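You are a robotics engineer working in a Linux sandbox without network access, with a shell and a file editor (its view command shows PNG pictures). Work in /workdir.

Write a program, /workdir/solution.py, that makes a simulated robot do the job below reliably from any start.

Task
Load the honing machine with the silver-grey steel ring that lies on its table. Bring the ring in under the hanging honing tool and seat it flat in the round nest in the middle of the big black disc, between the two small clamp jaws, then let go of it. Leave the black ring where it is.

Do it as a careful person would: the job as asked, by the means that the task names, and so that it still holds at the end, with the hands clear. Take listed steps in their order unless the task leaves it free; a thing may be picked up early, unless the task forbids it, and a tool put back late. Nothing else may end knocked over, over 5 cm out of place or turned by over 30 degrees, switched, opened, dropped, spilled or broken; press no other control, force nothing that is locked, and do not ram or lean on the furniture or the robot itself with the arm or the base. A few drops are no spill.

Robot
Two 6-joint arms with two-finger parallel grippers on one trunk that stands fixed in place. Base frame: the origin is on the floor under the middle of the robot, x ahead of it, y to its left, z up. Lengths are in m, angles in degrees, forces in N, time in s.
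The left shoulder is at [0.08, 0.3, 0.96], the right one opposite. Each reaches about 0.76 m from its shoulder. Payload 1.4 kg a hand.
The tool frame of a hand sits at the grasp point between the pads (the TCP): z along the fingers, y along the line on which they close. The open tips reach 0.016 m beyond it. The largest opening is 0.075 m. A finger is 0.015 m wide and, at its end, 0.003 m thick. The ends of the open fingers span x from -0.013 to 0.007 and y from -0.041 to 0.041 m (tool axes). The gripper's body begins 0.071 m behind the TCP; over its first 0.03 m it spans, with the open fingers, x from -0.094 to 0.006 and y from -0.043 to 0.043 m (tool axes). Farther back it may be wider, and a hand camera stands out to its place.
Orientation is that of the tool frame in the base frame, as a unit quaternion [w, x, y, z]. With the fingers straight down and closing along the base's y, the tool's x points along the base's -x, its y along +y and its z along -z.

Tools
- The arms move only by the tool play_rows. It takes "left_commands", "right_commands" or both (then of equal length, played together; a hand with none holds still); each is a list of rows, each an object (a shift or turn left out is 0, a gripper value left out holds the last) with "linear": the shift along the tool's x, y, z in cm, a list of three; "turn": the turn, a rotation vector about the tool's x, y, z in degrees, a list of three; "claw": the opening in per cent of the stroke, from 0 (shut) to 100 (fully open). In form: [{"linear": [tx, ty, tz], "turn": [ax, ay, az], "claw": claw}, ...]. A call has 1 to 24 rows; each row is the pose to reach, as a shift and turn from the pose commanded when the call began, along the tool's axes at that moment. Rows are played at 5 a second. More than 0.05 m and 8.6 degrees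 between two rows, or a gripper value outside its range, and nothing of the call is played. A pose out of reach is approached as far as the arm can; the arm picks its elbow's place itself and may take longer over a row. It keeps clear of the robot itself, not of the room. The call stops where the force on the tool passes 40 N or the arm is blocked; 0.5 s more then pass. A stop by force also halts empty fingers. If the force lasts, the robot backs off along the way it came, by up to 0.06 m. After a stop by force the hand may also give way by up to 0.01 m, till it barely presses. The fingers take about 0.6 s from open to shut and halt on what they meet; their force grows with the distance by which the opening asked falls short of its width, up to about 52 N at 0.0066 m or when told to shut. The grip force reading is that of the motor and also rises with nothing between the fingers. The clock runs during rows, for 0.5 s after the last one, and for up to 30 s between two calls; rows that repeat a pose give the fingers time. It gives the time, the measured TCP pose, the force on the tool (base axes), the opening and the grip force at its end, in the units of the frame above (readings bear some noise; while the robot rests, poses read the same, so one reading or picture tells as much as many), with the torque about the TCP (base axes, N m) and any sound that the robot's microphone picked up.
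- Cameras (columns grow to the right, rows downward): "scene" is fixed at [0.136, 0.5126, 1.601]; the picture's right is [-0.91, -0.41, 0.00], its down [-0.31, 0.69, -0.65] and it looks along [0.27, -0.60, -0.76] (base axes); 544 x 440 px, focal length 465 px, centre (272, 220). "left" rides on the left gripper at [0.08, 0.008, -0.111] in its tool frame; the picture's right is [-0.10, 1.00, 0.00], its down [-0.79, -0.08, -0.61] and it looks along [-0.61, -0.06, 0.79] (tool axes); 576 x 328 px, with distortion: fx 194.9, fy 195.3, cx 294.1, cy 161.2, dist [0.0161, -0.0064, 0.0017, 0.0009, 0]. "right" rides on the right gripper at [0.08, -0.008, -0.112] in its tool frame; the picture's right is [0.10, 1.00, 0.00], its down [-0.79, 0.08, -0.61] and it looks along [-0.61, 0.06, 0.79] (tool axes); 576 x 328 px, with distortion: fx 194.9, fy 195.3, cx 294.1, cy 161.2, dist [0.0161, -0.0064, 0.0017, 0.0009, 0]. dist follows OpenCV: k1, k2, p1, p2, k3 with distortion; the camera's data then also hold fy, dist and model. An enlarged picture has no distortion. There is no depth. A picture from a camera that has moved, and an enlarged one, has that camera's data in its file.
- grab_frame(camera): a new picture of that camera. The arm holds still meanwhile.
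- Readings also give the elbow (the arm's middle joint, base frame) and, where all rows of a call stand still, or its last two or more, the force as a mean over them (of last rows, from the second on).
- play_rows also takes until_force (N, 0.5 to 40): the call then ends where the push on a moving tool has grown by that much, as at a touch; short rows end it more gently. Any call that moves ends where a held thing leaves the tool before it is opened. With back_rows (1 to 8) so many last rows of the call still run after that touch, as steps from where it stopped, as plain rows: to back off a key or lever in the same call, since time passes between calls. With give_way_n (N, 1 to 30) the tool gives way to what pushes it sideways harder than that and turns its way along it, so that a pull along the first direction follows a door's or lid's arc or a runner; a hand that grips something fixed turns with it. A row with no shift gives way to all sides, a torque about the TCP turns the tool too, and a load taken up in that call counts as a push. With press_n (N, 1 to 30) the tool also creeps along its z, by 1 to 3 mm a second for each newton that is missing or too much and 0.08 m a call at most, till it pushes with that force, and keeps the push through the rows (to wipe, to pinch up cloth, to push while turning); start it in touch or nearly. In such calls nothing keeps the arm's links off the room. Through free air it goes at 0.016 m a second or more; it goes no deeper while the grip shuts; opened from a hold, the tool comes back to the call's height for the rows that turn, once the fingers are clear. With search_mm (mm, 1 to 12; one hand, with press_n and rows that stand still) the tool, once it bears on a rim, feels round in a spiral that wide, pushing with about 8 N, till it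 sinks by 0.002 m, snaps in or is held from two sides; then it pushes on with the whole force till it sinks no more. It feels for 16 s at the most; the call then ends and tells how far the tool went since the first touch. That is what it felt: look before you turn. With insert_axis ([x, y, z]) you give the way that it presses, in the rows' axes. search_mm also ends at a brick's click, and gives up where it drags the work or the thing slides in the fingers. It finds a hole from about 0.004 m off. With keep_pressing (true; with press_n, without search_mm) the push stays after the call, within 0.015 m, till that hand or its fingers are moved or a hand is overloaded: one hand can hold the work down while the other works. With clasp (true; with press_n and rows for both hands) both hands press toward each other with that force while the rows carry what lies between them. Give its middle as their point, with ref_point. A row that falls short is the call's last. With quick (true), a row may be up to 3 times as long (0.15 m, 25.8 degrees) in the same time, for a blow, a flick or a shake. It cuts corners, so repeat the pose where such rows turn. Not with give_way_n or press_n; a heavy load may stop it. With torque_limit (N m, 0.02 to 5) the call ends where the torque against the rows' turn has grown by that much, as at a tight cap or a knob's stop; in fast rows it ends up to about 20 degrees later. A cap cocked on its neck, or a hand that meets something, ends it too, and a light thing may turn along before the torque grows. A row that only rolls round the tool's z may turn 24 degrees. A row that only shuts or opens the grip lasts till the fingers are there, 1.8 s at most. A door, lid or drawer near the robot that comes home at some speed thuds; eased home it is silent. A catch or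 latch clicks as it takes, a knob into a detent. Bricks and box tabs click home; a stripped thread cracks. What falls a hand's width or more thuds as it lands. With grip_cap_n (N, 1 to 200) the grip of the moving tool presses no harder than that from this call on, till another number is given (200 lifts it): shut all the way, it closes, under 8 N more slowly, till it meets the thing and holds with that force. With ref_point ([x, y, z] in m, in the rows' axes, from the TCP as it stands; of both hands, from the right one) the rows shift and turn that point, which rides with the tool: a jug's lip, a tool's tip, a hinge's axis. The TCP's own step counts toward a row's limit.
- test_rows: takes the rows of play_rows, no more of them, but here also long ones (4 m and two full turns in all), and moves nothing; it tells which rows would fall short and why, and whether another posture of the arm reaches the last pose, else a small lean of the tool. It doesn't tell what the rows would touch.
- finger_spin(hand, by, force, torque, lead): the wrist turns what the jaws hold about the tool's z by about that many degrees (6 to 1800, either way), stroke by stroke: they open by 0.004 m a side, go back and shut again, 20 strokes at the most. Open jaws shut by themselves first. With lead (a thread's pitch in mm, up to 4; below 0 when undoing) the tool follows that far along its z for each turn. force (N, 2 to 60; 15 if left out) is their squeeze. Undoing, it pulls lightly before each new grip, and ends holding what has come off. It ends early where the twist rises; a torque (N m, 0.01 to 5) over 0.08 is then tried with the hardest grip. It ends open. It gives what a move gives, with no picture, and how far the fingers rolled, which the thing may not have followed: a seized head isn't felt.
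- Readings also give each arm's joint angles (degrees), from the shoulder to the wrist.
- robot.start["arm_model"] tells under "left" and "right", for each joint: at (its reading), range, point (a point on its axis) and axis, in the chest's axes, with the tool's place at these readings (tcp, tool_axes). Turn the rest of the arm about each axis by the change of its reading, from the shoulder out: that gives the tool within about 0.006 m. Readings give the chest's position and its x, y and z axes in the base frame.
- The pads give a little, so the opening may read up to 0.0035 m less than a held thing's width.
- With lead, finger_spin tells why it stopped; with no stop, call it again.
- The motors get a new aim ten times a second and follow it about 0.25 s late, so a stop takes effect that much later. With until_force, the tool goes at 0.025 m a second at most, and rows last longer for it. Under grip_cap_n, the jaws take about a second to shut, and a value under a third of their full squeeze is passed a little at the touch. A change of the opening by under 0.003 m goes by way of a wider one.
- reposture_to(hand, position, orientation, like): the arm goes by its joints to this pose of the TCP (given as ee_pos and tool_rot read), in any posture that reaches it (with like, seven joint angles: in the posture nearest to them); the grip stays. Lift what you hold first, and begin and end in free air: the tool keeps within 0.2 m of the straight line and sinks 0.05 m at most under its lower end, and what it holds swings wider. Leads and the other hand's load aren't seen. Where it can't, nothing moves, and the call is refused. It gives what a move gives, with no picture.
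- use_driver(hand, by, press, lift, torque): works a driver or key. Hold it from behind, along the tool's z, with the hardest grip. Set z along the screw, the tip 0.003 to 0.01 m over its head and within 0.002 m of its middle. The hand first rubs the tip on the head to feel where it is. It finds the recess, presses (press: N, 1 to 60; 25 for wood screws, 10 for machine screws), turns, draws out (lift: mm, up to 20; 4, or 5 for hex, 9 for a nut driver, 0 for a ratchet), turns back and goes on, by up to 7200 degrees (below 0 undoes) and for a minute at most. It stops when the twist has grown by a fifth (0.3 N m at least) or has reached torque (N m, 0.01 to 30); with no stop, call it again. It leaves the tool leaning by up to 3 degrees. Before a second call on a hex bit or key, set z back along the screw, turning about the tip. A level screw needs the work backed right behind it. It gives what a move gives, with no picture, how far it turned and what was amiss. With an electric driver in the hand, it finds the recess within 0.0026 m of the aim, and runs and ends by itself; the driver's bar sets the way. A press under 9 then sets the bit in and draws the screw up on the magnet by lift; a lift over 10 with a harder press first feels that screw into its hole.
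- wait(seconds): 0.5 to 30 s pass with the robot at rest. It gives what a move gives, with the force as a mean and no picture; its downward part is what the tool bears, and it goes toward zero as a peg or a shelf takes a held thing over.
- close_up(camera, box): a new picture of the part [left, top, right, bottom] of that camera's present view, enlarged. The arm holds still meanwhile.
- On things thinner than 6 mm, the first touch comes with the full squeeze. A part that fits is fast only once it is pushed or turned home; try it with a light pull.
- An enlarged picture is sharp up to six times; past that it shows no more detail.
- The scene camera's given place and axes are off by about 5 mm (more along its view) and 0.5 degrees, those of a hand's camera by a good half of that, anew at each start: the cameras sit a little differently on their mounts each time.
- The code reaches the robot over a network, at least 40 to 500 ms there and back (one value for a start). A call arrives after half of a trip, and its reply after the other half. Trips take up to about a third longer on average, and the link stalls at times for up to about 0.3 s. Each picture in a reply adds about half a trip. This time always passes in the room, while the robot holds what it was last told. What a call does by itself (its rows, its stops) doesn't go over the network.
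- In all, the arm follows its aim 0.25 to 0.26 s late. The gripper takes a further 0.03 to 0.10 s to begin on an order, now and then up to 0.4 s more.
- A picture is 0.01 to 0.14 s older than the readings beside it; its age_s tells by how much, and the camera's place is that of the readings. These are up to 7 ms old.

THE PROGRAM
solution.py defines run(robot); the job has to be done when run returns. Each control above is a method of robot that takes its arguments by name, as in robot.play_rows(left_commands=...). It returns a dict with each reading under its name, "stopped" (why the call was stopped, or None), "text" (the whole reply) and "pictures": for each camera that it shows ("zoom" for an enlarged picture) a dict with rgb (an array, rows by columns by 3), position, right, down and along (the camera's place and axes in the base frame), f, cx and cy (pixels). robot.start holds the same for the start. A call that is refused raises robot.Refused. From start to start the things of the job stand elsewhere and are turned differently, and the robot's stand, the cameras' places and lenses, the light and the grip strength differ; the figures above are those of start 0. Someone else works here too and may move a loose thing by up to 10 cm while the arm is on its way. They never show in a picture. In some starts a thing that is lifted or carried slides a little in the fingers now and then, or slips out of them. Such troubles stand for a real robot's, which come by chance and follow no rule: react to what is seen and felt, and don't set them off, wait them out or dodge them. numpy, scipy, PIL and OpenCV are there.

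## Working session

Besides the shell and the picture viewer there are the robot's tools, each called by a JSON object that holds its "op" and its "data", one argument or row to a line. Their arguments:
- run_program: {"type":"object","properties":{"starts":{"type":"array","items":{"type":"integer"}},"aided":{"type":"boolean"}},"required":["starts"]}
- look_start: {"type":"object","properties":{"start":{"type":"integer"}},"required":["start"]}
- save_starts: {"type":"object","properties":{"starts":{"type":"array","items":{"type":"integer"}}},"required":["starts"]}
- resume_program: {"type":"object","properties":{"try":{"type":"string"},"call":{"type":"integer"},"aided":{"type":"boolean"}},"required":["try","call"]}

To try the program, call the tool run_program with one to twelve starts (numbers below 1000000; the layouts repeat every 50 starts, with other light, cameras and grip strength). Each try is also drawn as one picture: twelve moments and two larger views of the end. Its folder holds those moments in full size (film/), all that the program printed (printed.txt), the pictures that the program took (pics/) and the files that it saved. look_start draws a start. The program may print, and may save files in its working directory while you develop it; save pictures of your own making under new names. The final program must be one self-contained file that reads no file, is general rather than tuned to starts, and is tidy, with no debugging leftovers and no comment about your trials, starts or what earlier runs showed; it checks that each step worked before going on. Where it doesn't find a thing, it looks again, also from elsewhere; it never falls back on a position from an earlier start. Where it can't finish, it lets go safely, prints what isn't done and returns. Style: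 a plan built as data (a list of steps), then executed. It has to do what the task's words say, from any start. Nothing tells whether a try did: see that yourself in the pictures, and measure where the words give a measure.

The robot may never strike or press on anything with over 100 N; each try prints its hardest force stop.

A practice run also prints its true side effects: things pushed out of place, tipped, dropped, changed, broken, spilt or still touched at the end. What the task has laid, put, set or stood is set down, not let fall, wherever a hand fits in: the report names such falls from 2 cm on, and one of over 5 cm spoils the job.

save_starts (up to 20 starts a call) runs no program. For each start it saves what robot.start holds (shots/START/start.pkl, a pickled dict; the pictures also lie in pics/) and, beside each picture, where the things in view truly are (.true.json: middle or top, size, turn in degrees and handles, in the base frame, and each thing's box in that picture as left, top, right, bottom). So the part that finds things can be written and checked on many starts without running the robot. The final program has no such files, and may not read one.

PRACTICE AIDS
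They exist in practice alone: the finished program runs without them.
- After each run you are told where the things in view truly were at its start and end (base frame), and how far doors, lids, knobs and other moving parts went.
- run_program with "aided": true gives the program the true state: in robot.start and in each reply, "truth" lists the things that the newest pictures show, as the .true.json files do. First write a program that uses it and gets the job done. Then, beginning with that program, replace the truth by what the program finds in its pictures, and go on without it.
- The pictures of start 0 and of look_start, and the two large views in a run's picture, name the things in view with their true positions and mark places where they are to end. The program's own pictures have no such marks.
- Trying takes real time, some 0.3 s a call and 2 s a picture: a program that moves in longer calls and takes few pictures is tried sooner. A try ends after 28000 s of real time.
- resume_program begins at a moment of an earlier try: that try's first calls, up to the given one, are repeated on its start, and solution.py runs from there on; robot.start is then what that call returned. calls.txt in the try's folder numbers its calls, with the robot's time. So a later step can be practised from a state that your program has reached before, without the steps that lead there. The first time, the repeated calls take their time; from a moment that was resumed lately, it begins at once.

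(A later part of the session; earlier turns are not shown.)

{"op": "run_program", "data": {
  "starts": [0,5,16,1,2,3],
  "aided": true
}}

```text
start 0: the program ran to its end; ended at 50 s after 34 calls; force stops 0; side effects: none; picture: runs/010_start0/film.png
truly, at the start (base frame, m): raw ring middle [0.416, -0.12, 0.871], turned -159.0 degrees; honing nest top [0.63, -0.03, 0.89], turned -90.0 degrees; master ring middle [0.46, 0.12, 0.871], turned -90.0 degrees; clamp jaw middle [0.63, -0.099, 0.909], slid to -0.0 (shut 0.0, open 0.022); clamp jaw middle [0.63, 0.039, 0.909], slid to -0.0 (shut 0.0, open 0.022)
truly, at the end (base frame, m): raw ring middle [0.629, -0.03, 0.901], turned -172.0 degrees; honing nest top [0.63, -0.03, 0.89], turned -90.0 degrees; master ring middle [0.46, 0.12, 0.871], turned -90.0 degrees; clamp jaw middle [0.63, -0.099, 0.909], slid to -0.0 (shut 0.0, open 0.022); clamp jaw middle [0.63, 0.039, 0.909], slid to -0.0 (shut 0.0, open 0.022); honing mandrel middle [0.63, -0.03, 1.196], turned to 0.0 degrees (shut 0.0, open 360.0)
truly, parts that move: clamp jaw slides from 0 (shut) to 22 (open) mm: -0 at the start, -0 to -0 on the way, -0 at the end; honing mandrel turns from 0 (shut) to 360 (open) degrees: 0 at the start, 0 to 0 on the way, 0 at the end

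start 5: the program ran to its end; ended at 51 s after 33 calls; force stops 0; side effects: none; picture: runs/010_start5/film.png
truly, at the start (base frame, m): raw ring middle [0.472, -0.062, 0.871], turned 150.0 degrees; honing nest top [0.68, 0.02, 0.89], turned -90.0 degrees; master ring middle [0.479, 0.137, 0.871], turned -90.0 degrees; clamp jaw middle [0.68, 0.089, 0.909], slid to -0.0 (shut 0.0, open 0.022); clamp jaw middle [0.68, -0.049, 0.909], slid to -0.0 (shut 0.0, open 0.022)
truly, at the end (base frame, m): raw ring middle [0.678, 0.021, 0.901], turned 177.0 degrees; honing nest top [0.68, 0.02, 0.89], turned -90.0 degrees; master ring middle [0.479, 0.137, 0.871], turned -90.0 degrees; clamp jaw middle [0.68, 0.089, 0.909], slid to -0.0 (shut 0.0, open 0.022); clamp jaw middle [0.68, -0.049, 0.909], slid to -0.0 (shut 0.0, open 0.022); honing mandrel middle [0.68, 0.02, 1.196], turned to 0.0 degrees (shut 0.0, open 360.0)
truly, parts that move: clamp jaw slides from 0 (shut) to 22 (open) mm: -0 at the start, -0 to -0 on the way, -0 at the end; honing mandrel turns from 0 (shut) to 360 (open) degrees: 0 at the start, 0 to 0 on the way, 0 at the end

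start 16: the program ran to its end; ended at 61 s after 40 calls; force stops 0; side effects: none; picture: runs/010_start16/film.png
truly, at the start (base frame, m): raw ring middle [0.525, -0.048, 0.871], turned -160.0 degrees; honing nest top [0.73, 0.02, 0.89], turned -90.0 degrees; master ring middle [0.56, 0.165, 0.871], turned -90.0 degrees; clamp jaw middle [0.73, 0.089, 0.909], slid to -0.0 (shut 0.0, open 0.022); clamp jaw middle [0.73, -0.049, 0.909], slid to -0.0 (shut 0.0, open 0.022)
truly, at the end (base frame, m): raw ring middle [0.731, 0.02, 0.901], turned -157.0 degrees; honing nest top [0.73, 0.02, 0.89], turned -90.0 degrees; master ring middle [0.56, 0.165, 0.871], turned -90.0 degrees; clamp jaw middle [0.73, 0.089, 0.909], slid to -0.0 (shut 0.0, open 0.022); clamp jaw middle [0.73, -0.049, 0.909], slid to -0.0 (shut 0.0, open 0.022); honing mandrel middle [0.73, 0.02, 1.196], turned to 0.0 degrees (shut 0.0, open 360.0)
truly, parts that move: clamp jaw slides from 0 (shut) to 22 (open) mm: -0 at the start, -0 to -0 on the way, -0 at the end; honing mandrel turns from 0 (shut) to 360 (open) degrees: 0 at the start, 0 to 0 on the way, 0 at the end

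start 1: the program ran to its end; ended at 54 s after 37 calls; force stops 0; side effects: none; picture: runs/010_start1/film.png
truly, at the start (base frame, m): raw ring middle [0.439, -0.102, 0.871], turned -89.0 degrees; honing nest top [0.63, -0.03, 0.89], turned -90.0 degrees; master ring middle [0.46, 0.128, 0.871], turned -90.0 degrees; clamp jaw middle [0.63, -0.099, 0.909], slid to -0.0 (shut 0.0, open 0.022); clamp jaw middle [0.63, 0.039, 0.909], slid to -0.0 (shut 0.0, open 0.022)
truly, at the end (base frame, m): raw ring middle [0.63, -0.031, 0.901], turned -100.0 degrees; honing nest top [0.63, -0.03, 0.89], turned -90.0 degrees; master ring middle [0.46, 0.128, 0.871], turned -90.0 degrees; clamp jaw middle [0.63, -0.099, 0.909], slid to -0.0 (shut 0.0, open 0.022); clamp jaw middle [0.63, 0.039, 0.909], slid to -0.0 (shut 0.0, open 0.022); honing mandrel middle [0.63, -0.03, 1.196], turned to 0.0 degrees (shut 0.0, open 360.0)
truly, parts that move: clamp jaw slides from 0 (shut) to 22 (open) mm: -0 at the start, -0 to -0 on the way, -0 at the end; honing mandrel turns from 0 (shut) to 360 (open) degrees: 0 at the start, 0 to 0 on the way, 0 at the end
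centre the ring over the nest: the nest is not seen from close by

start 2: the program ran to its end; ended at 58 s after 37 calls; force stops 0; side effects: none; picture: runs/010_start2/film.png
truly, at the start (base frame, m): raw ring middle [0.478, -0.021, 0.871], turned -47.0 degrees; honing nest top [0.68, 0.02, 0.89], turned -90.0 degrees; master ring middle [0.486, 0.137, 0.871], turned -90.0 degrees; clamp jaw middle [0.68, 0.089, 0.909], slid to -0.0 (shut 0.0, open 0.022); clamp jaw middle [0.68, -0.049, 0.909], slid to -0.0 (shut 0.0, open 0.022)
truly, at the end (base frame, m): raw ring middle [0.679, 0.021, 0.901], turned -25.0 degrees; honing nest top [0.68, 0.02, 0.89], turned -90.0 degrees; master ring middle [0.486, 0.137, 0.871], turned -90.0 degrees; clamp jaw middle [0.68, 0.089, 0.909], slid to -0.0 (shut 0.0, open 0.022); clamp jaw middle [0.68, -0.049, 0.909], slid to -0.0 (shut 0.0, open 0.022); honing mandrel middle [0.68, 0.02, 1.196], turned to 0.0 degrees (shut 0.0, open 360.0)
truly, parts that move: clamp jaw slides from 0 (shut) to 22 (open) mm: -0 at the start, -0 to -0 on the way, -0 at the end; honing mandrel turns from 0 (shut) to 360 (open) degrees: 0 at the start, 0 to 0 on the way, 0 at the end
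lower the ring into the nest: the ring has not gone into the nest

start 3: the program ran to its end; ended at 53 s after 34 calls; force stops 0; side effects: none; picture: runs/010_start3/film.png
truly, at the start (base frame, m): raw ring middle [0.485, -0.117, 0.871], turned 38.0 degrees; honing nest top [0.68, -0.03, 0.89], turned -90.0 degrees; master ring middle [0.488, 0.087, 0.871], turned -90.0 degrees; clamp jaw middle [0.68, -0.099, 0.909], slid to -0.0 (shut 0.0, open 0.022); clamp jaw middle [0.68, 0.039, 0.909], slid to -0.0 (shut 0.0, open 0.022)
truly, at the end (base frame, m): raw ring middle [0.679, -0.031, 0.901], turned 28.0 degrees; honing nest top [0.68, -0.03, 0.89], turned -90.0 degrees; master ring middle [0.488, 0.087, 0.871], turned -90.0 degrees; clamp jaw middle [0.68, -0.099, 0.909], slid to -0.0 (shut 0.0, open 0.022); clamp jaw middle [0.68, 0.039, 0.909], slid to -0.0 (shut 0.0, open 0.022); honing mandrel middle [0.68, -0.03, 1.196], turned to 0.0 degrees (shut 0.0, open 360.0)
truly, parts that move: clamp jaw slides from 0 (shut) to 22 (open) mm: -0 at the start, -0 to -0 on the way, -0 at the end; honing mandrel turns from 0 (shut) to 360 (open) degrees: 0 at the start, 0 to 0 on the way, 0 at the end
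```

```bash
cd /workdir; for s in 16 1 2; do echo "######## $s"; grep -v "      fit\|      bright" runs/010_start$s/debug.txt | cut -c1-250 | sed 's/  */ /g'; done
```

```text
######## 16
== find the nest t 0.0 call 0
== choose the arm t 0.0 call 1
== look over the table t 0.0 call 2
 #3 t3.3 miss [-1.5 -0.5 -0.3] hand [-339.1 278.3 89.7] [-0.5 -0.1 -0.5] ask [-0. -2. -9. 9. -0.1 0. ] got [ 0. -2.2 -9. 9. 0. 0.1] lag [-0.1 0.8 -0.9 0.5 -0.1 -0. ] elb 73.2 w 74.9 L0 TRUE ring [-205. -68. -30.] tilt 0
 #4 t6.7 miss [ 0.7 -0.2 -1.7] hand [-279.5 29.5 98.3] [-6.1 37.9 0.2] ask [ 9. -3.3 7. -9. 9. 9. ] got [ 9. -3. 6.9 -9. 9. 9. ] lag [ 0.1 0.3 -0.4 -0.5 0.2 0.3] elb 80.1 w 74.9 L0 TRUE ring [-205. -68. -30.] tilt 0
== line up with the ring t 6.7 call 6
 #7 t12.1 miss [-2. 0.4 -1.3] hand [-237.5 -46.5 52.4] [-27.1 63.9 -0.1] ask [ 4.2 3.8 9. -9. -5.5 -9. ] got [ 4.1 3.4 9. -9. -5.7 -9. ] lag [ 0.2 0.8 -0.1 -0.2 -0.2 -0.3] elb 104.3 w 74.9 L0 TRUE ring [-205. -68. -30.] tilt 0
 #9 t13.9 miss [-0.7 0.4 1.4] hand [-224.8 -53.7 29.7] [-26.9 65.3 0.4] ask [-0.1 4.9 -0.7 -5.9 0.3 -0.8] got [-0.1 4.6 -0.8 -5.1 0.3 -0.8] lag [-0.1 0.9 -0.7 -1.2 0.4 -0.3] elb 103.5 w 74.9 L0 TRUE ring [-205. -68. -30.] tilt 0
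 grip [-27. 64. 0.] [ 0. 0. 11.5]
== grip the ring t 13.9 call 10
 #11 t16.3 miss [-0. -1.6 -0.5] hand [-220. -58.3 -7.2] [-27.3 65.8 0.4] ask [-0.4 5.3 1.1 -6.7 -0.3 -0.2] got [-0.4 5.3 1.5 -7.3 -0.6 -0.3] lag [-0.2 0.7 -0. -0.1 -0. -0.2] elb 105.0 w 74.9 L0 TRUE ring [-205. -68. -30.] tilt 0
== lift the ring t 18.0 call 12
 #13 t19.8 miss [1.4 0.1 2.6] hand [-218.9 -57.9 -5.4] [-27.1 66.2 0.3] ask [0. 0. 0. 0. 0. 0.] got [ 0. -0.1 -0.3 0. 0.1 0. ] lag [-0. 0.4 0. 0.1 -0. -0. ] elb 104.9 w 59.1 L0.9 TRUE ring [-205. -69. -29.] tilt 0
 #14 t21.9 miss [ 1. -0.2 -1.1] hand [-218.2 -58.7 31.2] [-27.1 65.9 0.5] ask [ 0. -4.4 -2.8 7.2 -0. 0. ] got [ 0. -4. -3.4 7.8 0. 0. ] lag [-0. -0.8 -0.3 -0. -0. 0.1] elb 101.5 w 59.1 L1.0 TRUE ring [-204. -69. -1.] tilt 2
== check the hold t 21.9 call 14
 held tip [ 0.7 0.3 17.7] [ 0. 66.3 -0.5] merit 1.4 seat [ 0. 0. -23.1]
== bring the ring before the nest t 21.9 call 15
 #16 t25.6 miss [-0.2 2.2 3.3] hand [-105.8 3.9 54.4] [-6.7 66.7 -0.5] ask [-8.6 9. -9. 9. 9. 5.9] got [-8.7 9. -9. 9. 9. 5.8] lag [-0. 1. -0.9 0.6 0.2 0.4] elb 75.0 w 59.1 L1.0 TRUE ring [-91. -6. 24.] tilt 1
 SEEN ring [-91.1 -5.8 23.9] tilt [0.3 0.5] tip [ 1.1 -0.2 17.7] [-0. 66. -0.2] TRUE ring [-91. -6. 24.] tilt 1
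 held tip [ 1.1 -0.2 17.7] [-0. 66. -0.2] merit 2.2 seat [ 0.4 2. -22.6]
== bring the ring under the tool t 25.6 call 17
 #18 t29.9 miss [-0. -0.9 4.9] hand [-9.4 2.7 53.3] [-22.6 66.2 -0.3] ask [-8.9 9. -9. 9. -9. -9. ] got [-8.8 9. -9. 9. -9. -9. ] lag [-0.3 1.8 -2.1 1.4 -0.4 -0.3] elb 32.2 w 59.1 L1.0 TRUE ring [ 0. -2. 23.] tilt 1
== centre the ring over the nest t 29.9 call 18
 SEEN ring [-0.4 -1.5 22.5] tilt [0.9 0.2] tip [ 1.6 -0. 18.1] [-0. 66.5 -0.4] TRUE ring [ 0. -2. 23.] tilt 1
 #20 t32.2 miss [1.1 0.4 1.9] hand [-8.4 3.5 54.9] [-22. 66.1 -0.7] ask [ 0. 0. 0. -0.2 0.5 0. ] got [ 0. 0.6 -1.6 0.5 0.6 0. ] lag [-0.1 0.1 0.9 -0.6 0.2 -0. ] elb 30.6 w 59.1 L1.0 TRUE ring [ 3. 0. 25.] tilt 0
 SEEN ring [ 2.1 -0.2 25. ] tilt [0.3 0.6] tip [ 1. 0.1 17.9] [-0. 66.1 -0.1] TRUE ring [ 3. 0. 25.] tilt 0
 #22 t34.6 miss [ -2.2 -0.2 -11.4] hand [-11.1 5.5 42.1] [-22.1 64.3 -0.7] ask [0. 0. 0. 0.5 0. 0. ] got [ 0. 0.1 1.2 0.5 -0.1 0. ] lag [-0. 0.2 -1. 0.5 0.1 0. ] elb 31.8 w 59.1 L1.0 TRUE ring [-1. 1. 12.] tilt 2
 SEEN ring [-1.5 1.5 12.3] tilt [ 1.7 -0.2] tip [ 1. 0. 17.9] [-0. 66. -0.3] TRUE ring [-1. 1. 12.] tilt 2
 #24 t37.1 miss [ 2.3 -0. 6.5] hand [-7.7 3.4 52.1] [-22.4 66.2 -0.9] ask [ 0. 0. 0. -0.8 -0.2 0. ] got [ 0. 0.2 -1.2 -0.8 -0.3 0. ] lag [-0. 0.1 0.7 -0.5 -0.2 0. ] elb 30.6 w 59.1 L1.0 TRUE ring [ 3. -1. 23.] tilt 1
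 SEEN ring [ 3. -1.3 22.7] tilt [0.4 0.5] tip [ 0.9 -0.2 17.8] [-0. 66.3 -0.2] TRUE ring [ 3. -1. 23.] tilt 1
 #26 t39.7 miss [ -1.9 -0.4 -10.7] hand [-11.6 4.3 38.4] [-22.5 64.2 -0.7] ask [0. 0. 0. 1. 0. 0.] got [ 0. -0.1 1.9 0.2 0.1 -0.1] lag [-0. 0.3 -1.8 1.3 -0.1 0.1] elb 32.5 w 59.1 L1.0 TRUE ring [-1. 1. 8.] tilt 2
 SEEN ring [-2.6 1.1 8.1] tilt [ 2.1 -1. ] tip [ 1.5 0.3 18.2] [-0. 66.5 -0.8] TRUE ring [-1. 1. 8.] tilt 2
 #28 t42.3 miss [ 1.1 -0. -0.2] hand [-7.9 4.6 48.3] [-22.3 65.8 -0.7] ask [ 0. -0.6 0. -1. 0. 0. ] got [ 0. -0.2 -0.7 -0.8 0. 0.1] lag [-0. -0.7 0.1 -0.4 -0. -0. ] elb 31.8 w 59.1 L1.0 TRUE ring [ 2. -1. 19.] tilt 1
 SEEN ring [ 2.2 -0.9 18.8] tilt [0.6 0.3] tip [ 0.7 0.2 17.5] [-0. 66.3 -0.2] TRUE ring [ 2. -1. 19.] tilt 1
 #30 t44.8 miss [-0.2 -0.8 0.4] hand [-10.5 4. 46.1] [-22.3 64.8 -0.9] ask [0. 0. 0. 0.7 0. 0. ] got [ 0. 0.2 -0.7 1.5 0. 0. ] lag [-0. -0.2 0.5 0. -0. 0. ] elb 31.1 w 59.1 L1.0 TRUE ring [ 0. 0. 17.] tilt 1
 SEEN ring [-0. 0.2 17.1] tilt [ 1.3 -0.1] tip [ 0.6 -0.3 18. ] [-0. 66.2 -0.4] TRUE ring [ 0. 0. 17.] tilt 1
== lower the ring into the nest t 44.8 call 31
 #32 t47.7 miss [ 1. -0.8 2.5] hand [-10.2 4.4 30.4] [-22.3 63.7 -0.8] ask [0. 1.5 0. 0. 0. 0. ] got [ 0.1 1.4 0. -0.3 0. 0.1] lag [-0.1 0.8 0.1 0.3 -0. -0.1] elb 31.1 w 59.1 L1.0 TRUE ring [0. 0. 1.] tilt 2
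 SEEN ring [-0.9 0.3 1.4] tilt [ 3. -0.8] tip [ 0.8 -0.2 17.6] [ 0. 66.7 -0.4] TRUE ring [0. 0. 1.] tilt 2
 #34 t49.9 miss [-1.1 0.2 -2.5] hand [-11.6 4.5 28.7] [-22.3 62.9 -0.8] ask [0. 0. 0. 0. 0. 0.] got [ 0. 0.6 -1.3 1.5 -0.1 0. ] lag [-0. -0.4 1.3 -1.5 0.1 0. ] elb 29.8 w 59.1 L0.0 TRUE ring [-1. 1. 1.] tilt 1
 SEEN ring [-2.1 0.8 0.3] tilt [ 2.6 -0.7] tip [ 1.1 0.2 18.1] [-0. 65.7 -0.5] TRUE ring [-1. 1. 1.] tilt 1
== let go t 49.9 call 35
 #37 t55.0 miss [-0.4 -0.1 -6.1] hand [-46.8 19.5 55.5] [-22.2 63.3 -0.7] ask [ 0. -9. 9. -9. 0.2 0. ] got [ 0.1 -9. 9. -9. 0.3 0. ] lag [ 0. -0.9 0.3 -0.4 0.1 0. ] elb 57.3 w 68.2 L0.0 TRUE ring [1. 0. 0.] tilt 0
== check the seat t 55.0 call 37
 #38 t57.0 miss [-0.8 -0.5 5.2] hand [-90.7 37.1 88.6] [-22.7 48.3 -0. ] ask [ 0.1 0.9 -9. 9. -0. -0.6] got [ 0.1 0.5 -9. 9. -0.1 -0.6] lag [ 0.1 0.9 -0.4 0.2 -0.1 -0.3] elb 38.3 w 68.2 L0.0 TRUE ring [1. 0. 0.] tilt 0
== withdraw t 57.0 call 39
 #40 t60.6 miss [-1.3 0.7 -4.4] hand [-227.8 95.4 124.2] [-22.2 37.3 0.1] ask [ 0.1 -9. 9. 5.2 0.1 0.2] got [ 0.1 -9. 9. 5.4 0.3 0.3] lag [ 0.1 -0.8 0.3 0.2 0. 0.2] elb 75.4 w 68.2 L0.0 TRUE ring [1. 0. 0.] tilt 0
######## 1
== find the nest t 0.0 call 0
== choose the arm t 0.0 call 1
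== look over the table t 0.0 call 2
 #3 t2.8 miss [ 0.1 -0.6 3.4] hand [-234.2 -280.7 93.4] [-0.1 0.3 0.5] ask [-0. -2.3 -9. 9. -0.1 -0. ] got [-0.1 -2.4 -9. 9. -0.1 0. ] lag [-0. -0. 0. 0.1 0. -0.2] elb 74.9 w 74.8 L0 TRUE ring [-191. -72. -30.] tilt 0
 #4 t6.1 miss [-0.5 -1. -3.2] hand [-279.7 -41.1 96.8] [ 8. 37.6 0.1] ask [ 9. -9. 9. -9. 9. 9.] got [ 9. -9. 9. -9. 9. 9.] lag [ 0.5 0.4 0.2 -0.3 0.7 0.4] elb 105.4 w 74.8 L0 TRUE ring [-191. -72. -30.] tilt 0
== line up with the ring t 6.1 call 6
 #7 t10.4 miss [ 0.9 1.6 -0.3] hand [-221. -77.3 54.1] [17. 62.1 -0.1] ask [-9. -7.2 9. -9. -8.8 -9. ] got [-9. -6.9 9. -9. -8.3 -9. ] lag [-0.4 0.2 0.6 -0.3 -0.7 -0.3] elb 137.4 w 74.8 L0 TRUE ring [-191. -72. -30.] tilt 0
 #9 t12.2 miss [-1.7 0. -1. ] hand [-209.1 -76.3 28.2] [17. 62.7 0.3] ask [-1.2 7. 1.5 -9. -1.3 -0.3] got [-1.1 6.8 1.6 -9. -1.3 -0.3] lag [-0.2 0.6 0.4 -1. -0.3 -0.3] elb 139.0 w 74.8 L0 TRUE ring [-191. -72. -30.] tilt 0
 grip [17. 62. 0.] [ 1.9 0.6 11.5]
== grip the ring t 12.2 call 10
 #11 t14.3 miss [-1.2 0.1 -0.3] hand [-203.4 -74.2 -6.1] [17.1 62.7 0.6] ask [-0.2 7.4 2.4 -9. -0.2 0.1] got [-0.2 7.2 2.4 -9. -0.3 0.1] lag [-0.2 0.6 0.5 -1.2 -0.3 0.3] elb 141.4 w 74.8 L0 TRUE ring [-191. -72. -30.] tilt 0
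== lift the ring t 15.9 call 12
 #13 t17.6 miss [0.4 0.1 1.4] hand [-202.8 -73.9 -5.3] [17. 63. 0.9] ask [0. 0. 0. 0. 0. 0.] got [ 0. -0.1 0.1 -0.4 0. 0.1] lag [-0.1 0.2 -0. -0. -0.1 -0. ] elb 141.5 w 59.2 L0.9 TRUE ring [-191. -72. -30.] tilt 0
 #14 t19.6 miss [0.7 0.3 0.4] hand [-202.3 -73.3 33.4] [17.3 63.4 1. ] ask [ 0. -6.9 -3.7 9. 0. -0. ] got [ 0. -6.8 -3.8 9. 0. -0.1] lag [-0. -0.8 -0.5 0.5 0.1 -0. ] elb 137.7 w 59.2 L1.0 TRUE ring [-190. -71. 8.] tilt 0
== check the hold t 19.6 call 14
 held tip [-1.2 -0.6 11.4] [-0. 62.3 0.1] merit 7.7 seat [0. 0. 5.]
== bring the ring before the nest t 19.6 call 15
 #16 t22.8 miss [ 1.1 -0.5 3.4] hand [-106.6 -0.9 49.1] [ 1.5 62.5 0.4] ask [ 5.9 9. -9. 9. 9. 9. ] got [ 5.9 9. -9. 9. 9. 9. ] lag [ 0.1 0.7 -0.3 0.3 0.4 0.4] elb 99.3 w 59.2 L1.0 TRUE ring [-94. -2. 17.] tilt 2
 SEEN ring [-94.7 -2. 12.4] tilt [-4. 0.2] tip [-1.6 0.2 17. ] [-0. 63.1 0.2] TRUE ring [-94. -2. 17.] tilt 2
 held tip [-1.6 0.2 17. ] [-0. 63.1 0.2] merit 8.5 seat [0. 0. 5.]
== bring the ring under the tool t 22.8 call 17
 #18 t24.6 miss [0.4 1.4 2.1] hand [-100.7 1.2 51.2] [ 1.7 67.3 0.4] ask [-0.6 1.1 -3.7 2.5 -0.6 -0.3] got [-0.6 0.9 -3.7 2.4 -0.8 -0.1] lag [-0.2 0.7 -0.5 0.5 -0. -0.4] elb 95.6 w 59.2 L1.0 TRUE ring [-86. 4. 28.] tilt 2
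 #19 t28.0 miss [0. 0.8 1.8] hand [-12.9 0.1 49.6] [ 4.6 65.1 0.9] ask [-7.1 9. -9. 9. -9. -4.8] got [-6.9 9. -9. 9. -9. -4.6] lag [-0.4 0.8 -0.6 0.7 -0.7 -0.5] elb 67.9 w 59.2 L1.0 TRUE ring [ 1. 4. 22.] tilt 4
== centre the ring over the nest t 28.0 call 19
centre the ring over the nest: the nest is not seen from close by
== bring the ring before the nest t 28.0 call 20
 #21 t31.5 miss [-0.6 -1. -5. ] hand [-106.7 -1.9 49.5] [ 1.9 62.9 -0.4] ask [ 6.7 -9. 9. -2.8 7.9 6.4] got [ 6.6 -9. 9. -3.2 7.6 5.9] lag [ 0.1 -0.9 0.2 0.4 0.5 0.7] elb 92.3 w 59.2 L1.0 TRUE ring [-92. -1. 21.] tilt 6
 SEEN ring [-92.1 -1.3 20.8] tilt [5.9 0.6] tip [-1.7 -0. 20.8] [-0. 63.6 0.2] TRUE ring [-92. -1. 21.] tilt 6
 held tip [-1.7 -0. 20.8] [-0. 63.6 0.2] merit 8.5 seat [0. 0. 5.]
== bring the ring under the tool t 31.5 call 22
 #23 t35.3 miss [-0.1 0.5 4.1] hand [-13. -0.4 55.6] [ 5. 65.3 1.2] ask [-5.9 9. -9. -9. -6. -8. ] got [-5.9 9. -9. -9. -6.1 -7.7] lag [-0.3 1. -0.6 -0.6 -0.2 -0.5] elb 78.6 w 59.2 L1.0 TRUE ring [-2. 3. 24.] tilt 2
== centre the ring over the nest t 35.3 call 23
 SEEN ring [-2.4 3.1 23.8] tilt [-1.6 -1.3] tip [ 0.5 -0.2 20.2] [-0. 63.4 0. ] TRUE ring [-2. 3. 24.] tilt 2
 #25 t37.7 miss [-0.9 -0.9 0.9] hand [-12.5 -1.9 52.5] [ 3.7 65.8 0.7] ask [ 0. 0.8 0. -0.9 1.2 0. ] got [ 0. 0.7 0. -0.7 1.5 0. ] lag [-0.1 0.8 -0.2 -0.8 0.1 -0.1] elb 78.6 w 59.2 L1.0 TRUE ring [ 1. -1. 20.] tilt 2
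 SEEN ring [ 0.5 -0.9 20.6] tilt [-2.3 -0.8] tip [ 0.3 -0.4 20.2] [-0. 63.4 0.1] TRUE ring [ 1. -1. 20.] tilt 2
 #27 t39.7 miss [ 0.1 -0.6 0.9] hand [-11.5 -1.7 53.6] [ 4. 65.9 1. ] ask [ 0. 0. 0. -0.2 -0.3 0. ] got [ 0. -0.1 0. -0.4 -0.2 0. ] lag [-0.1 0.4 -0.1 -0.5 -0.5 -0. ] elb 78.6 w 59.2 L1.0 TRUE ring [ 1. 0. 22.] tilt 3
 SEEN ring [ 1.5 0.2 21.7] tilt [-2.6 -1.1] tip [ 0.2 -0.1 20.3] [-0. 63.2 0.1] TRUE ring [ 1. 0. 22.] tilt 3
== lower the ring into the nest t 39.7 call 28
 #29 t42.5 miss [ 0.5 -0.6 2.3] hand [-11.7 -1.8 33.4] [ 3.9 64.2 -0. ] ask [0. 2.2 0. 0. 0. 0. ] got [ 0. 2. 0. -0.1 0. 0. ] lag [-0.1 1. -0.1 0.1 -0.1 -0. ] elb 78.6 w 59.2 L1.0 TRUE ring [ 0. -1. 1.] tilt 1
 SEEN ring [-0.1 -0.8 1.1] tilt [ 0.4 -0.1] tip [ 0.2 -0.3 20.7] [-0. 64.6 -0.1] TRUE ring [ 0. -1. 1.] tilt 1
 #31 t44.5 miss [-0.8 -0.6 -2.3] hand [-12.5 -2.2 31.6] [ 4.1 63.9 -0.1] ask [0. 0. 0. 0. 0. 0.] got [-0.1 0.1 0. 0.2 -0.3 -0.2] lag [ 0. 0.3 -0.1 -0.2 0.2 0.2] elb 78.6 w 59.2 L0.0 TRUE ring [ 0. -1. 0.] tilt 0
 SEEN ring [-0.4 -0.8 -0.1] tilt [ 1.2 -0. ] tip [-0.1 -0.4 20.9] [-0. 65.3 -0.1] TRUE ring [ 0. -1. 0.] tilt 0
== let go t 44.5 call 32
 #34 t49.0 miss [-0.2 -1.7 -5.7] hand [-51.4 -7.3 57.1] [ 4.2 63.5 -0.1] ask [ 2.1 -9. 9. 0.9 1.8 1.2] got [ 1.9 -9. 9. 1. 1.6 1.1] lag [ 0.2 -1. 0.5 0.4 0.4 0.3] elb 88.3 w 68.1 L0.0 TRUE ring [ 0. -1. 0.] tilt 0
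== check the seat t 49.0 call 34
 #35 t50.8 miss [-0.7 -0.3 -1.7] hand [-100.1 -9.4 78.3] [ 4.8 49.9 0.1] ask [ 1. -4.2 -8.2 9. -3.8 5.7] got [ 1. -4.2 -7.8 9. -3.9 5.9] lag [ 0.2 -0.6 -1. 0.7 -0.3 0.1] elb 80.5 w 68.1 L0.0 TRUE ring [ 0. -1. 0.] tilt 0
== withdraw t 50.8 call 36
 #37 t54.1 miss [-0.7 -2.4 0.9] hand [-248.2 -24.2 120.9] [ 4.9 40.2 -0.1] ask [ 9. -9. 9. 9. 1.9 9. ] got [ 9. -9. 9. 9. 1.9 9. ] lag [ 0.5 -0.2 0. 0.8 0.3 0.5] elb 94.5 w 68.1 L0.0 TRUE ring [ 0. -1. 0.] tilt 0
######## 2
== find the nest t 0.0 call 0
== choose the arm t 0.0 call 1
== look over the table t 0.0 call 2
 #3 t3.5 miss [-1.3 -0.8 0.1] hand [-295.3 296. 90.1] [-0.2 -0.5 0.5] ask [ 0.1 -2. -9. 9. 0.1 0.1] got [ 0.2 -1.9 -9. 9. 0.1 0.2] lag [ 0. 0.3 -0.5 0.2 -0. 0.2] elb 73.7 w 75.1 L0 TRUE ring [-202. -41. -30.] tilt 0
 #4 t7.2 miss [2. 0.2 1.1] hand [-278.3 29. 101.1] [-6.1 38.2 -0.4] ask [ 9. -9. 9. -9. 9. 9.] got [ 9. -8.9 9. -9. 9. 9. ] lag [ 0.3 0.5 -0.3 -0.3 0.5 0.4] elb 87.8 w 75.1 L0 TRUE ring [-202. -41. -30.] tilt 0
== line up with the ring t 7.2 call 6
 #7 t12.2 miss [-2.4 -0.6 -2.8] hand [-233.7 -18.7 51.7] [-27.4 61.6 0.1] ask [-1.2 0.4 9. -9. -9. -9. ] got [-1.1 0.3 9. -9. -9. -9. ] lag [-0.2 0.7 0.2 -0.5 -0.2 -0.2] elb 114.4 w 75.1 L0 TRUE ring [-202. -41. -30.] tilt 0
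 #9 t14.1 miss [-1.6 -2.8 -1.3] hand [-223.1 -27. 27.9] [-27.3 63.6 0.1] ask [-0.7 5.5 0.5 -8.6 -0.1 -0.9] got [-0.4 5.4 0.7 -8.3 0. -0.7] lag [-0.4 0.7 0.3 -0.8 -0.3 -0.5] elb 115.1 w 75.1 L0 TRUE ring [-202. -41. -30.] tilt 0
 grip [-27.3 62. 0. ] [ 1.8 -0.9 11.5]
== grip the ring t 14.1 call 10
 #11 t16.6 miss [-0.3 -0.3 0.2] hand [-214.9 -28.9 -5.5] [-27.3 64.1 1. ] ask [-0.4 5.7 0.8 -6.5 0.1 -0.8] got [-0.3 5.6 1.1 -7. 0.3 -0.9] lag [-0.3 0.7 0.1 -0.1 0.2 -0.3] elb 116.2 w 75.1 L0 TRUE ring [-202. -41. -30.] tilt 0
== lift the ring t 18.2 call 12
 #13 t20.1 miss [ 0.8 -0.5 1.3] hand [-214.5 -29.2 -4.4] [-27.2 64.1 0.9] ask [0. 0. 0. 0. 0. 0.] got [ 0. -0.1 -0.1 -0.1 -0.1 0.1] lag [-0.2 0.3 -0.1 0.2 0.1 -0.2] elb 116.1 w 59.1 L0.9 TRUE ring [-202. -41. -30.] tilt 0
 #14 t22.3 miss [ 1.7 0.3 -1.5] hand [-213. -30. 31.9] [-27.5 63.9 1. ] ask [-0. -4.8 -3.1 8.1 -0.1 -0.1] got [-0.2 -4.3 -3.7 8.3 -0.4 -0.3] lag [-0. -1. -0.3 0.5 0. -0.1] elb 112.4 w 59.1 L1.0 TRUE ring [-201. -42. 6.] tilt 0
== check the hold t 22.3 call 14
 held tip [ 2.8 0.1 11.9] [-0. 62.6 0.4] merit 6.8 seat [ 0. 0. -4.9]
== bring the ring before the nest t 22.3 call 15
 #16 t25.9 miss [-1.6 -0.2 3.2] hand [-105.4 0.8 49.4] [-1.3 62.8 0.3] ask [-5.3 9. -9. 9. 9. 9. ] got [-5.2 9. -9. 9. 9. 9. ] lag [-0.3 1.1 -1. 0.6 0.3 0.2] elb 79.6 w 59.1 L1.0 TRUE ring [-94. -10. 24.] tilt 1
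 SEEN ring [-93.5 -7.8 23.8] tilt [0.7 1.1] tip [ 3.6 0.5 11.6] [-0. 62.1 0.9] TRUE ring [-93. -10. 24.] tilt 1
 held tip [ 3.6 0.5 11.6] [-0. 62.1 0.9] merit 5.2 seat [ 0. 0. -4.8]
== bring the ring under the tool t 25.9 call 17
 #18 t30.3 miss [-0.2 0.7 4.1] hand [-6.8 1.2 46.9] [-4.6 63.8 -0.2] ask [-6.5 9. -9. 7. -7.5 -7.2] got [-6.6 9. -9. 7. -7.6 -6.8] lag [-0.1 1.1 -0.9 0.6 -0.1 -0.7] elb 48.8 w 59.1 L1.0 TRUE ring [ 1. -3. 22.] tilt 1
== centre the ring over the nest t 30.3 call 18
 SEEN ring [ 0.6 -2.8 21.8] tilt [-1. 1.1] tip [ 3.7 0.3 11.8] [-0. 62.3 0.7] TRUE ring [ 1. -3. 22.] tilt 1
 #20 t33.1 miss [ 0.3 -0.4 1.8] hand [-6.7 0.1 47.3] [-4.2 63.5 0. ] ask [0. 0. 0. 0. 0.7 0. ] got [ 0. 0. -0.4 0.3 0.5 -0.3] lag [-0. 0.4 0. -0.2 0.6 0.1] elb 48.4 w 59.1 L1.0 TRUE ring [ 2. -1. 23.] tilt 1
 SEEN ring [ 1.6 -1.1 23.3] tilt [-1.2 0.7] tip [ 4.1 0.2 11.8] [ 0. 62.3 0.7] TRUE ring [ 2. -1. 23.] tilt 1
== lower the ring into the nest t 33.1 call 21
 #22 t36.2 miss [ 2.3 -0.2 11. ] hand [-5.5 -0.7 33.4] [-4.2 62.7 0.7] ask [0. 2.2 0. 0. 0. 0. ] got [ 0.1 1.8 -0.8 0. 0.3 -0.1] lag [-0.1 1.2 0.7 -0. -0.1 0.1] elb 47.6 w 59.1 L1.0 TRUE ring [ 3. 0. 10.] tilt 0
 SEEN ring [ 3. -0.4 9.2] tilt [ 0.6 -0.3] tip [ 3.5 0.3 12.8] [-0. 63.3 0.4] TRUE ring [ 3. 0. 10.] tilt 0
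lower the ring into the nest: the ring has not gone into the nest
== centre the ring over the nest t 36.2 call 23
 SEEN ring [ 2.7 -0.4 9.7] tilt [ 0.3 -0.1] tip [ 3.9 0.2 12.3] [-0. 62.9 0.5] TRUE ring [ 3. 0. 10.] tilt 0
 #25 t39.3 miss [ 0.5 0.4 -7. ] hand [-6.3 0.2 36. ] [-4.3 62.2 0.8] ask [ 0. -1.1 0. 1. -0.3 0. ] got [ 0. -0.2 -0.4 1. 0. 0. ] lag [-0. -1.2 0.4 0.4 -0.4 -0. ] elb 47.2 w 59.1 L1.0 TRUE ring [ 2. 1. 10.] tilt 0
 SEEN ring [1.7 0.6 9.8] tilt [ 0.4 -1. ] tip [ 3.6 0.2 12.4] [-0. 62.7 -0. ] TRUE ring [ 2. 1. 10.] tilt 0
 #27 t41.9 miss [-0.9 0.4 -9.7] hand [-7.8 1.3 33.8] [-4.5 61.7 1. ] ask [ 0. -1. 0. 0.6 -0.4 0. ] got [ 0. -0.1 0. 0.7 -0.5 0. ] lag [-0. -1.6 0.1 0.3 -0.2 -0. ] elb 47.2 w 59.1 L1.0 TRUE ring [0. 0. 9.] tilt 1
 SEEN ring [-0.3 0.4 8.8] tilt [ 1.6 -1.2] tip [ 3.4 0.3 12.3] [-0. 63.4 0. ] TRUE ring [0. 0. 9.] tilt 1
== lower the ring into the nest t 41.9 call 28
 #29 t44.4 miss [-0. -0.2 7.7] hand [-8.9 0.5 29.8] [-4.5 61.2 1.2] ask [0. 0.9 0. 0. 0. 0. ] got [ 0. 0.2 0.2 -0.1 0.1 0. ] lag [-0. 0.9 -0.1 0.1 -0. -0. ] elb 47.4 w 59.1 L1.0 TRUE ring [0. 1. 7.] tilt 1
 SEEN ring [-0.8 0.6 7. ] tilt [ 1.5 -0.9] tip [ 3.3 0.5 11.8] [-0. 62.8 0.4] TRUE ring [0. 1. 7.] tilt 1
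 #31 t46.9 miss [-1.8 -0.6 -5.6] hand [-10. 1.8 25.1] [-4.8 60.5 1.2] ask [0. 0. 0. 0. 0. 0.] got [-0.1 0.3 0.1 0.5 -0.4 0.1] lag [ 0.1 -0.6 -0.1 -0.6 0.5 -0.1] elb 47.5 w 59.1 L0.0 TRUE ring [-1. 1. 1.] tilt 2
 SEEN ring [-2. 0.9 1. ] tilt [ 2.4 -1. ] tip [ 3.2 0.5 12.5] [-0. 63.2 0.4] TRUE ring [-1. 1. 1.] tilt 2
== let go t 46.9 call 32
 #34 t52.3 miss [ 0.9 0.7 -0.1] hand [-48.3 5. 55.1] [-4.8 60.9 1.2] ask [ 1.8 -9. 9. -3.4 1.6 0.9] got [ 1.8 -9. 9. -4. 1.5 0.7] lag [ 0.2 -1.1 0.5 -0.1 0.5 0.5] elb 64.2 w 68.1 L0.0 TRUE ring [-1. 1. 0.] tilt 0
== check the seat t 52.3 call 34
 #35 t54.2 miss [-0.9 0.7 0.7] hand [-100.1 9.4 80.7] [-4.7 49.8 -0. ] ask [ 1.1 -5.4 -3.6 9. -2.6 5.8] got [ 1. -5.4 -3.9 9. -2.6 5.9] lag [ 0.2 -1.1 -0.3 0.3 -0.2 0.2] elb 60.3 w 68.1 L0.0 TRUE ring [-1. 1. 0.] tilt 0
== withdraw t 54.2 call 36
 #37 t57.8 miss [-2.7 2.1 -0.6] hand [-250.2 24.1 119.4] [-4.5 39.7 0.3] ask [ 8.1 -9. 9. 9. 1.2 9. ] got [ 8. -9. 9. 9. 1.5 9. ] lag [ 0.3 -0.9 0.4 0.2 0.2 0.3] elb 82.5 w 68.1 L0.0 TRUE ring [-1. 1. 0.] tilt 0
```

```bash
cd /workdir; for s in 0 5 1; do echo "######## $s"; grep "      fit\|==" runs/010_start$s/debug.txt | cut -c1-250 | sed 's/  */ /g'; done
```

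```text
######## 0
== find the nest t 0.0 call 0
 fit NEST sup 0.67 moved [1.4 1.1 0.3] turned [-0. -0.3 0. ] in-machine 
== choose the arm t 0.0 call 1
 fit FINGERS sup 0.90 moved [-0.9 0.5 1.7] turned [0. 0. 0.] in-machine [-227.3 -271.4 -3.1]
== look over the table t 0.0 call 2
 fit NEST_ON_DISC sup 0.68 moved [ 7.3 0.2 -23.5] turned [-1.3 2.7 1.4] in-machine [ 7.3 0.2 -18.5]
 fit NEST_ON_DISC sup 0.68 moved [ 7.4 0.2 -8.6] turned [-1.3 2.7 1.4] in-machine [ 7.4 0.2 -18.6]
 fit NEST_ON_DISC sup 0.68 moved [7.4 0.2 6.4] turned [-1.3 2.7 1.4] in-machine [ 7.4 0.2 -18.6]
 fit RING sup 0.76 moved [ 4. 4.4 -1.3] turned [-1.4 1. 0. ] in-machine [-170. 152.4 -31.3]
 fit RING sup 0.64 moved [ 2.8 -0. 0.1] turned [0.7 0.8 0. ] in-machine [-217.2 -90. -29.9]
 fit RING sup 0.37 moved [0.7 0.5 0.3] turned [-1.2 2. 0. ] in-machine [-231.3 188.5 -29.7]
 fit RING sup 0.36 moved [-5.1 -2.4 -3. ] turned [ 2.8 -1.8 0. ] in-machine [-93.1 99.6 -21. ]
 fit RING sup 0.37 moved [-3.9 -3.8 -7.7] turned [0.4 1.2 0. ] in-machine [-43.9 108.2 -25.7]
 fit RING sup 0.36 moved [-4. -1.5 -0.5] turned [ 0.2 -2.2 0. ] in-machine [-102. -117.5 -18.5]
 fit RING sup 0.58 moved [ 1.2 0.2 -0.3] turned [-0.4 -1.9 -0. ] in-machine [-216. -89.8 -30.2]
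== line up with the ring t 6.2 call 6
 fit RING sup 0.64 moved [ 2.6 3. -2.3] turned [ 1.2 -1.2 0. ] in-machine [-213.4 -86.8 -32.4]
 fit RING sup 0.56 moved [-0.5 -0.1 -0.8] turned [-0.1 -0.1 -0. ] in-machine [-216.4 -89.9 -31. ]
== grip the ring t 12.3 call 10
== lift the ring t 18.8 call 14
== check the hold t 22.6 call 16
 fit RING sup 0.61 moved [ 0.7 0.9 -0.4] turned [-0.1 0.4 0. ] in-machine [-213.7 -88.5 11. ]
== bring the ring before the nest t 22.6 call 17
 fit RING sup 0.60 moved [-0.6 -0.3 0.1] turned [-0.1 -0.2 -0. ] in-machine [-95.3 -1.3 23.9]
 fit NEST sup 0.69 moved [-2.3 0.5 4. ] turned [ 0.4 -1.1 0. ] in-machine [-2.3 0.5 4. ]
== bring the ring under the tool t 26.5 call 19
== centre the ring over the nest t 30.6 call 20
 fit RING sup 0.65 moved [-0.9 -0.2 0.1] turned [-0. 0.1 0. ] in-machine [ 0. 1.8 22.3]
 fit NEST sup 0.69 moved [ 1.8 -3.4 0.3] turned [ 0.2 -0.2 0. ] in-machine [ 1.8 -3.4 0.3]
 fit RING sup 0.63 moved [-0.3 -0. -0.2] turned [-0. -0.2 -0. ] in-machine [ 1.7 1.4 26.3]
 fit NEST sup 0.67 moved [-0.2 0.3 0.3] turned [ 0. -0. 0.] in-machine [-0.2 0.3 0.3]
 fit RING sup 0.63 moved [-0.1 0.3 0.1] turned [0.1 0.2 0. ] in-machine [ 0.5 0.6 24. ]
 fit NEST sup 0.69 moved [-0.1 0.3 -0.1] turned [0. 0. 0.] in-machine [-0.1 0.3 -0.1]
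== lower the ring into the nest t 35.3 call 25
 fit RING sup 0.62 moved [ 0.6 -0.2 -0.2] turned [-0.1 0.7 -0. ] in-machine [-0.7 -0.6 0.9]
 fit NEST sup 0.67 moved [-0.2 0.2 -0.3] turned [-0. -0.1 0. ] in-machine [-0.2 0.2 -0.3]
 fit RING sup 0.65 moved [-0.3 -0.1 -0. ] turned [-0.2 0.1 0. ] in-machine [-1.5 -0.7 -0.7]
 fit NEST sup 0.66 moved [-0.3 -0.1 -1.1] turned [-0.1 0.2 0. ] in-machine [-0.3 -0.1 -1.1]
== let go t 40.1 call 29
== check the seat t 45.4 call 31
 fit NEST sup 0.75 moved [-3.7 1.8 0.4] turned [0.1 0.3 0. ] in-machine [-3.7 1.8 0.4]
 fit RING sup 0.75 moved [-1.7 -0.4 0.4] turned [ 0. -0.5 -0. ] in-machine [-5.4 1.4 0.8]
== withdraw t 47.1 call 33
######## 5
== find the nest t 0.0 call 0
 fit NEST sup 0.60 moved [ 0.6 1.1 -0.4] turned [-0. 0. 0.] in-machine 
== choose the arm t 0.0 call 1
 fit FINGERS sup 0.85 moved [ 2.8 -3.2 -2.7] turned [0. 0. 0.] in-machine [-276.4 275.2 -6.6]
== look over the table t 0.0 call 2
 fit NEST_ON_DISC sup 0.68 moved [ 5.6 -0.7 -2.3] turned [-6.4 1. 3.7] in-machine [ 5.6 -0.7 2.7]
 fit NEST_ON_DISC sup 0.68 moved [ 5.6 -0.7 12.7] turned [-6.4 1. 3.7] in-machine [ 5.6 -0.7 2.7]
 fit NEST_ON_DISC sup 0.68 moved [ 5.6 -0.7 27.7] turned [-6.4 1. 3.7] in-machine [ 5.6 -0.7 2.7]
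 fit RING sup 0.69 moved [ 6.4 0.7 -1.8] turned [-0.2 -1. 0. ] in-machine [-199.6 120.7 -31.8]
 fit RING sup 0.68 moved [ 1.5 -1.3 0.8] turned [ 0.1 -0.3 0. ] in-machine [-212.5 -77.3 -29.2]
 fit RING sup 0.32 moved [ 1.8 0.8 -0.2] turned [-4.1 2.9 0. ] in-machine [-228.2 206.8 -30.2]
 fit RING sup 0.62 moved [ 2.8 -1.7 -1. ] turned [-0.4 -1. -0. ] in-machine [-209.6 -79.1 -30.2]
== line up with the ring t 6.6 call 6
 fit RING sup 0.66 moved [-0.5 2.9 6.8] turned [-0.8 -2.8 0. ] in-machine [-210.2 -76.1 -23.4]
 fit RING sup 0.60 moved [ 0.1 0.2 -0.2] turned [-0.2 -0. -0. ] in-machine [-209.5 -78.9 -30.4]
== grip the ring t 13.5 call 10
== lift the ring t 20.4 call 14
== check the hold t 24.2 call 16
 fit RING sup 0.65 moved [-2. 1.8 0.2] turned [0.6 0.5 0. ] in-machine [-211.7 -78.6 8.4]
== bring the ring before the nest t 24.2 call 17
 fit RING sup 0.63 moved [-1.8 -0.1 -0.1] turned [ 0. -0.2 0. ] in-machine [-97.9 -0.8 27.2]
 fit NEST sup 0.72 moved [0.9 7.9 1.8] turned [ 0.2 -1.6 0. ] in-machine [0.9 7.9 1.8]
== bring the ring under the tool t 28.0 call 19
== centre the ring over the nest t 33.5 call 21
 fit RING sup 0.63 moved [0.9 0.2 0. ] turned [-0.1 -0.1 -0. ] in-machine [ 2. -1.6 22. ]
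 fit NEST sup 0.72 moved [1. 1.3 1.8] turned [ 0.3 -0.6 0. ] in-machine [1. 1.3 1.8]
 fit RING sup 0.62 moved [-0.2 -0.2 -0.2] turned [-0.2 0.4 -0. ] in-machine [-0. -1.7 18.6]
 fit NEST sup 0.70 moved [-0.1 -0.9 0.3] turned [-0. -0. 0.] in-machine [-0.1 -0.9 0.3]
== lower the ring into the nest t 36.0 call 24
 fit RING sup 0.67 moved [-0.2 0. 0.5] turned [ 0.3 0.4 -0. ] in-machine [-1.4 -0.3 0.3]
 fit NEST sup 0.72 moved [-0.3 -0.5 -0.6] turned [ 0. -0. 0.] in-machine [-0.3 -0.5 -0.6]
 fit RING sup 0.68 moved [0.3 0. 0.1] turned [-0. -0.3 -0. ] in-machine [-1.5 1.1 -0.6]
 fit NEST sup 0.72 moved [-0.3 0.7 -1.6] turned [0.1 0.2 0. ] in-machine [-0.3 0.7 -1.6]
== let go t 40.8 call 28
== check the seat t 45.3 call 30
 fit NEST sup 0.73 moved [-0.6 -4.7 -2.5] turned [-0.2 0.4 0. ] in-machine [-0.6 -4.7 -2.5]
 fit RING sup 0.77 moved [-2.5 1. 0.4] turned [-0.1 -0.6 0. ] in-machine [-3.2 -3.7 -2.1]
== withdraw t 47.4 call 32
######## 1
== find the nest t 0.0 call 0
 fit NEST sup 0.52 moved [ 0. -0.9 -2.8] turned [ 0.1 -0.2 0. ] in-machine 
== choose the arm t 0.0 call 1
 fit FINGERS sup 0.84 moved [-3.2 -0.1 1.9] turned [0. 0. 0.] in-machine [-237.5 -280.2 0.1]
== look over the table t 0.0 call 2
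 fit NEST_ON_DISC sup 0.67 moved [ 0.3 -8.9 -14.6] turned [-0.5 1.9 1. ] in-machine [ 0.3 -8.9 -9.6]
 fit NEST_ON_DISC sup 0.67 moved [ 0.4 -8.9 0.3] turned [-0.5 1.9 1. ] in-machine [ 0.4 -8.9 -9.7]
 fit NEST_ON_DISC sup 0.67 moved [ 0.4 -8.9 15.3] turned [-0.5 1.9 1. ] in-machine [ 0.4 -8.9 -9.7]
 fit RING sup 0.78 moved [ 2.7 4.5 -0.9] turned [-0.3 0.1 0. ] in-machine [-169.3 160.5 -30.9]
 fit RING sup 0.73 moved [0.7 1.2 0.4] turned [ 0.4 -0.4 0. ] in-machine [-193.3 -70.8 -29.6]
 fit RING sup 0.36 moved [-1. 1.4 0. ] turned [-1. 2.5 0. ] in-machine [-229. 189.4 -30. ]
 fit RING sup 0.38 moved [-2.2 0.9 -0.8] turned [-2.4 -0.4 0. ] in-machine [-80.2 94.9 -18.8]
 fit RING sup 0.36 moved [ 1.9 -2. -0.8] turned [1.1 3.2 0. ] in-machine [-148.1 62. -18.8]
 fit RING sup 0.66 moved [0.4 0.4 0.1] turned [-0.2 -0.5 -0. ] in-machine [-192.8 -70.5 -29.5]
== line up with the ring t 6.1 call 6
 fit RING sup 0.68 moved [ 1.8 1.9 -2.4] turned [ 0.8 -0.9 0. ] in-machine [-191. -68.6 -31.8]
 fit RING sup 0.60 moved [-1.6 -0.1 -0. ] turned [0.2 0.1 0. ] in-machine [-194.4 -70.6 -29.5]
== grip the ring t 12.2 call 10
== lift the ring t 15.9 call 12
== check the hold t 19.6 call 14
 fit RING sup 0.65 moved [ 1.8 1.1 -0.5] turned [-0.2 0.5 0. ] in-machine [-189.9 -68.3 10. ]
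== bring the ring before the nest t 19.6 call 15
 fit RING sup 0.68 moved [ 0.2 -0.8 -5.7] turned [-0.1 0.8 0. ] in-machine [-93.5 -0.5 19.8]
 fit NEST sup 0.53 moved [-0.1 1.7 0. ] turned [0.4 4.6 0. ] in-machine [-0.1 1.7 0. ]
== bring the ring under the tool t 22.8 call 17
== centre the ring over the nest t 28.0 call 19
 fit RING sup 0.66 moved [-1.7 0.5 -3.4] turned [0.2 0.3 0. ] in-machine [-0.3 2. 17.5]
 fit NEST sup 0.33 moved [ 2.5 -2. -0.2] turned [-0.5 2.8 0. ] in-machine [ 2.5 -2. -0.2]
 fit NEST sup 0.32 moved [ 1.9 -2.2 0.9] turned [0.9 1.6 0. ] in-machine [ 1.9 -2.2 0.9]
 fit NEST sup 0.34 moved [16.1 -5.1 -2.4] turned [-0.7 1.3 0. ] in-machine [16.1 -5.1 -2.4]
== bring the ring before the nest t 28.0 call 20
 fit RING sup 0.69 moved [ 1.7 -0.3 -0.4] turned [-0.2 0.2 -0. ] in-machine [-93.5 -1.7 16.5]
 fit NEST sup 0.78 moved [ 0.2 -0.4 4.4] turned [ 0. -5.3 0. ] in-machine [ 0.2 -0.4 4.4]
== bring the ring under the tool t 31.5 call 22
== centre the ring over the nest t 35.3 call 23
 fit RING sup 0.65 moved [-2.1 0. 0.5] turned [ 0.2 -0.1 0. ] in-machine [-0.7 1.6 23.7]
 fit NEST sup 0.72 moved [ 1.7 -1.5 -0.1] turned [ 0. -0.1 0. ] in-machine [ 1.7 -1.5 -0.1]
 fit RING sup 0.66 moved [ 0.1 0.2 -0. ] turned [-0.1 -0. -0. ] in-machine [ 0.2 -0.4 20.7]
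 fit NEST sup 0.73 moved [-0.2 0.6 0.1] turned [ 0. -0. 0.] in-machine [-0.2 0.6 0.1]
 fit RING sup 0.67 moved [ 0.2 -0.2 -0.1] turned [ 0. -0.2 -0. ] in-machine [ 1.6 -0.1 21.7]
 fit NEST sup 0.74 moved [ 0.1 -0.3 -0. ] turned [ 0.1 -0. 0. ] in-machine [ 0.1 -0.3 -0. ]
== lower the ring into the nest t 39.7 call 28
 fit RING sup 0.77 moved [-0.5 0.2 -0.4] turned [0.1 1.4 0. ] in-machine [-0.1 -0.7 0.8]
 fit NEST sup 0.69 moved [-0. 0.1 -0.3] turned [-0. 0.1 0. ] in-machine [-0. 0.1 -0.3]
 fit RING sup 0.76 moved [-0. 0.1 -0.2] turned [-0.1 0.7 0. ] in-machine [-1.1 -1. -1.2]
 fit NEST sup 0.71 moved [-0.6 -0.2 -1.1] turned [-0.2 0.1 0. ] in-machine [-0.6 -0.2 -1.1]
== let go t 44.5 call 32
== check the seat t 49.0 call 34
 fit NEST sup 0.81 moved [-2.3 1.5 0.2] turned [0.1 0.2 0. ] in-machine [-2.3 1.5 0.2]
 fit RING sup 0.78 moved [-0.8 -1.1 0.4] turned [-0. -0.6 -0. ] in-machine [-3.1 0.4 0.6]
== withdraw t 50.8 call 36
```

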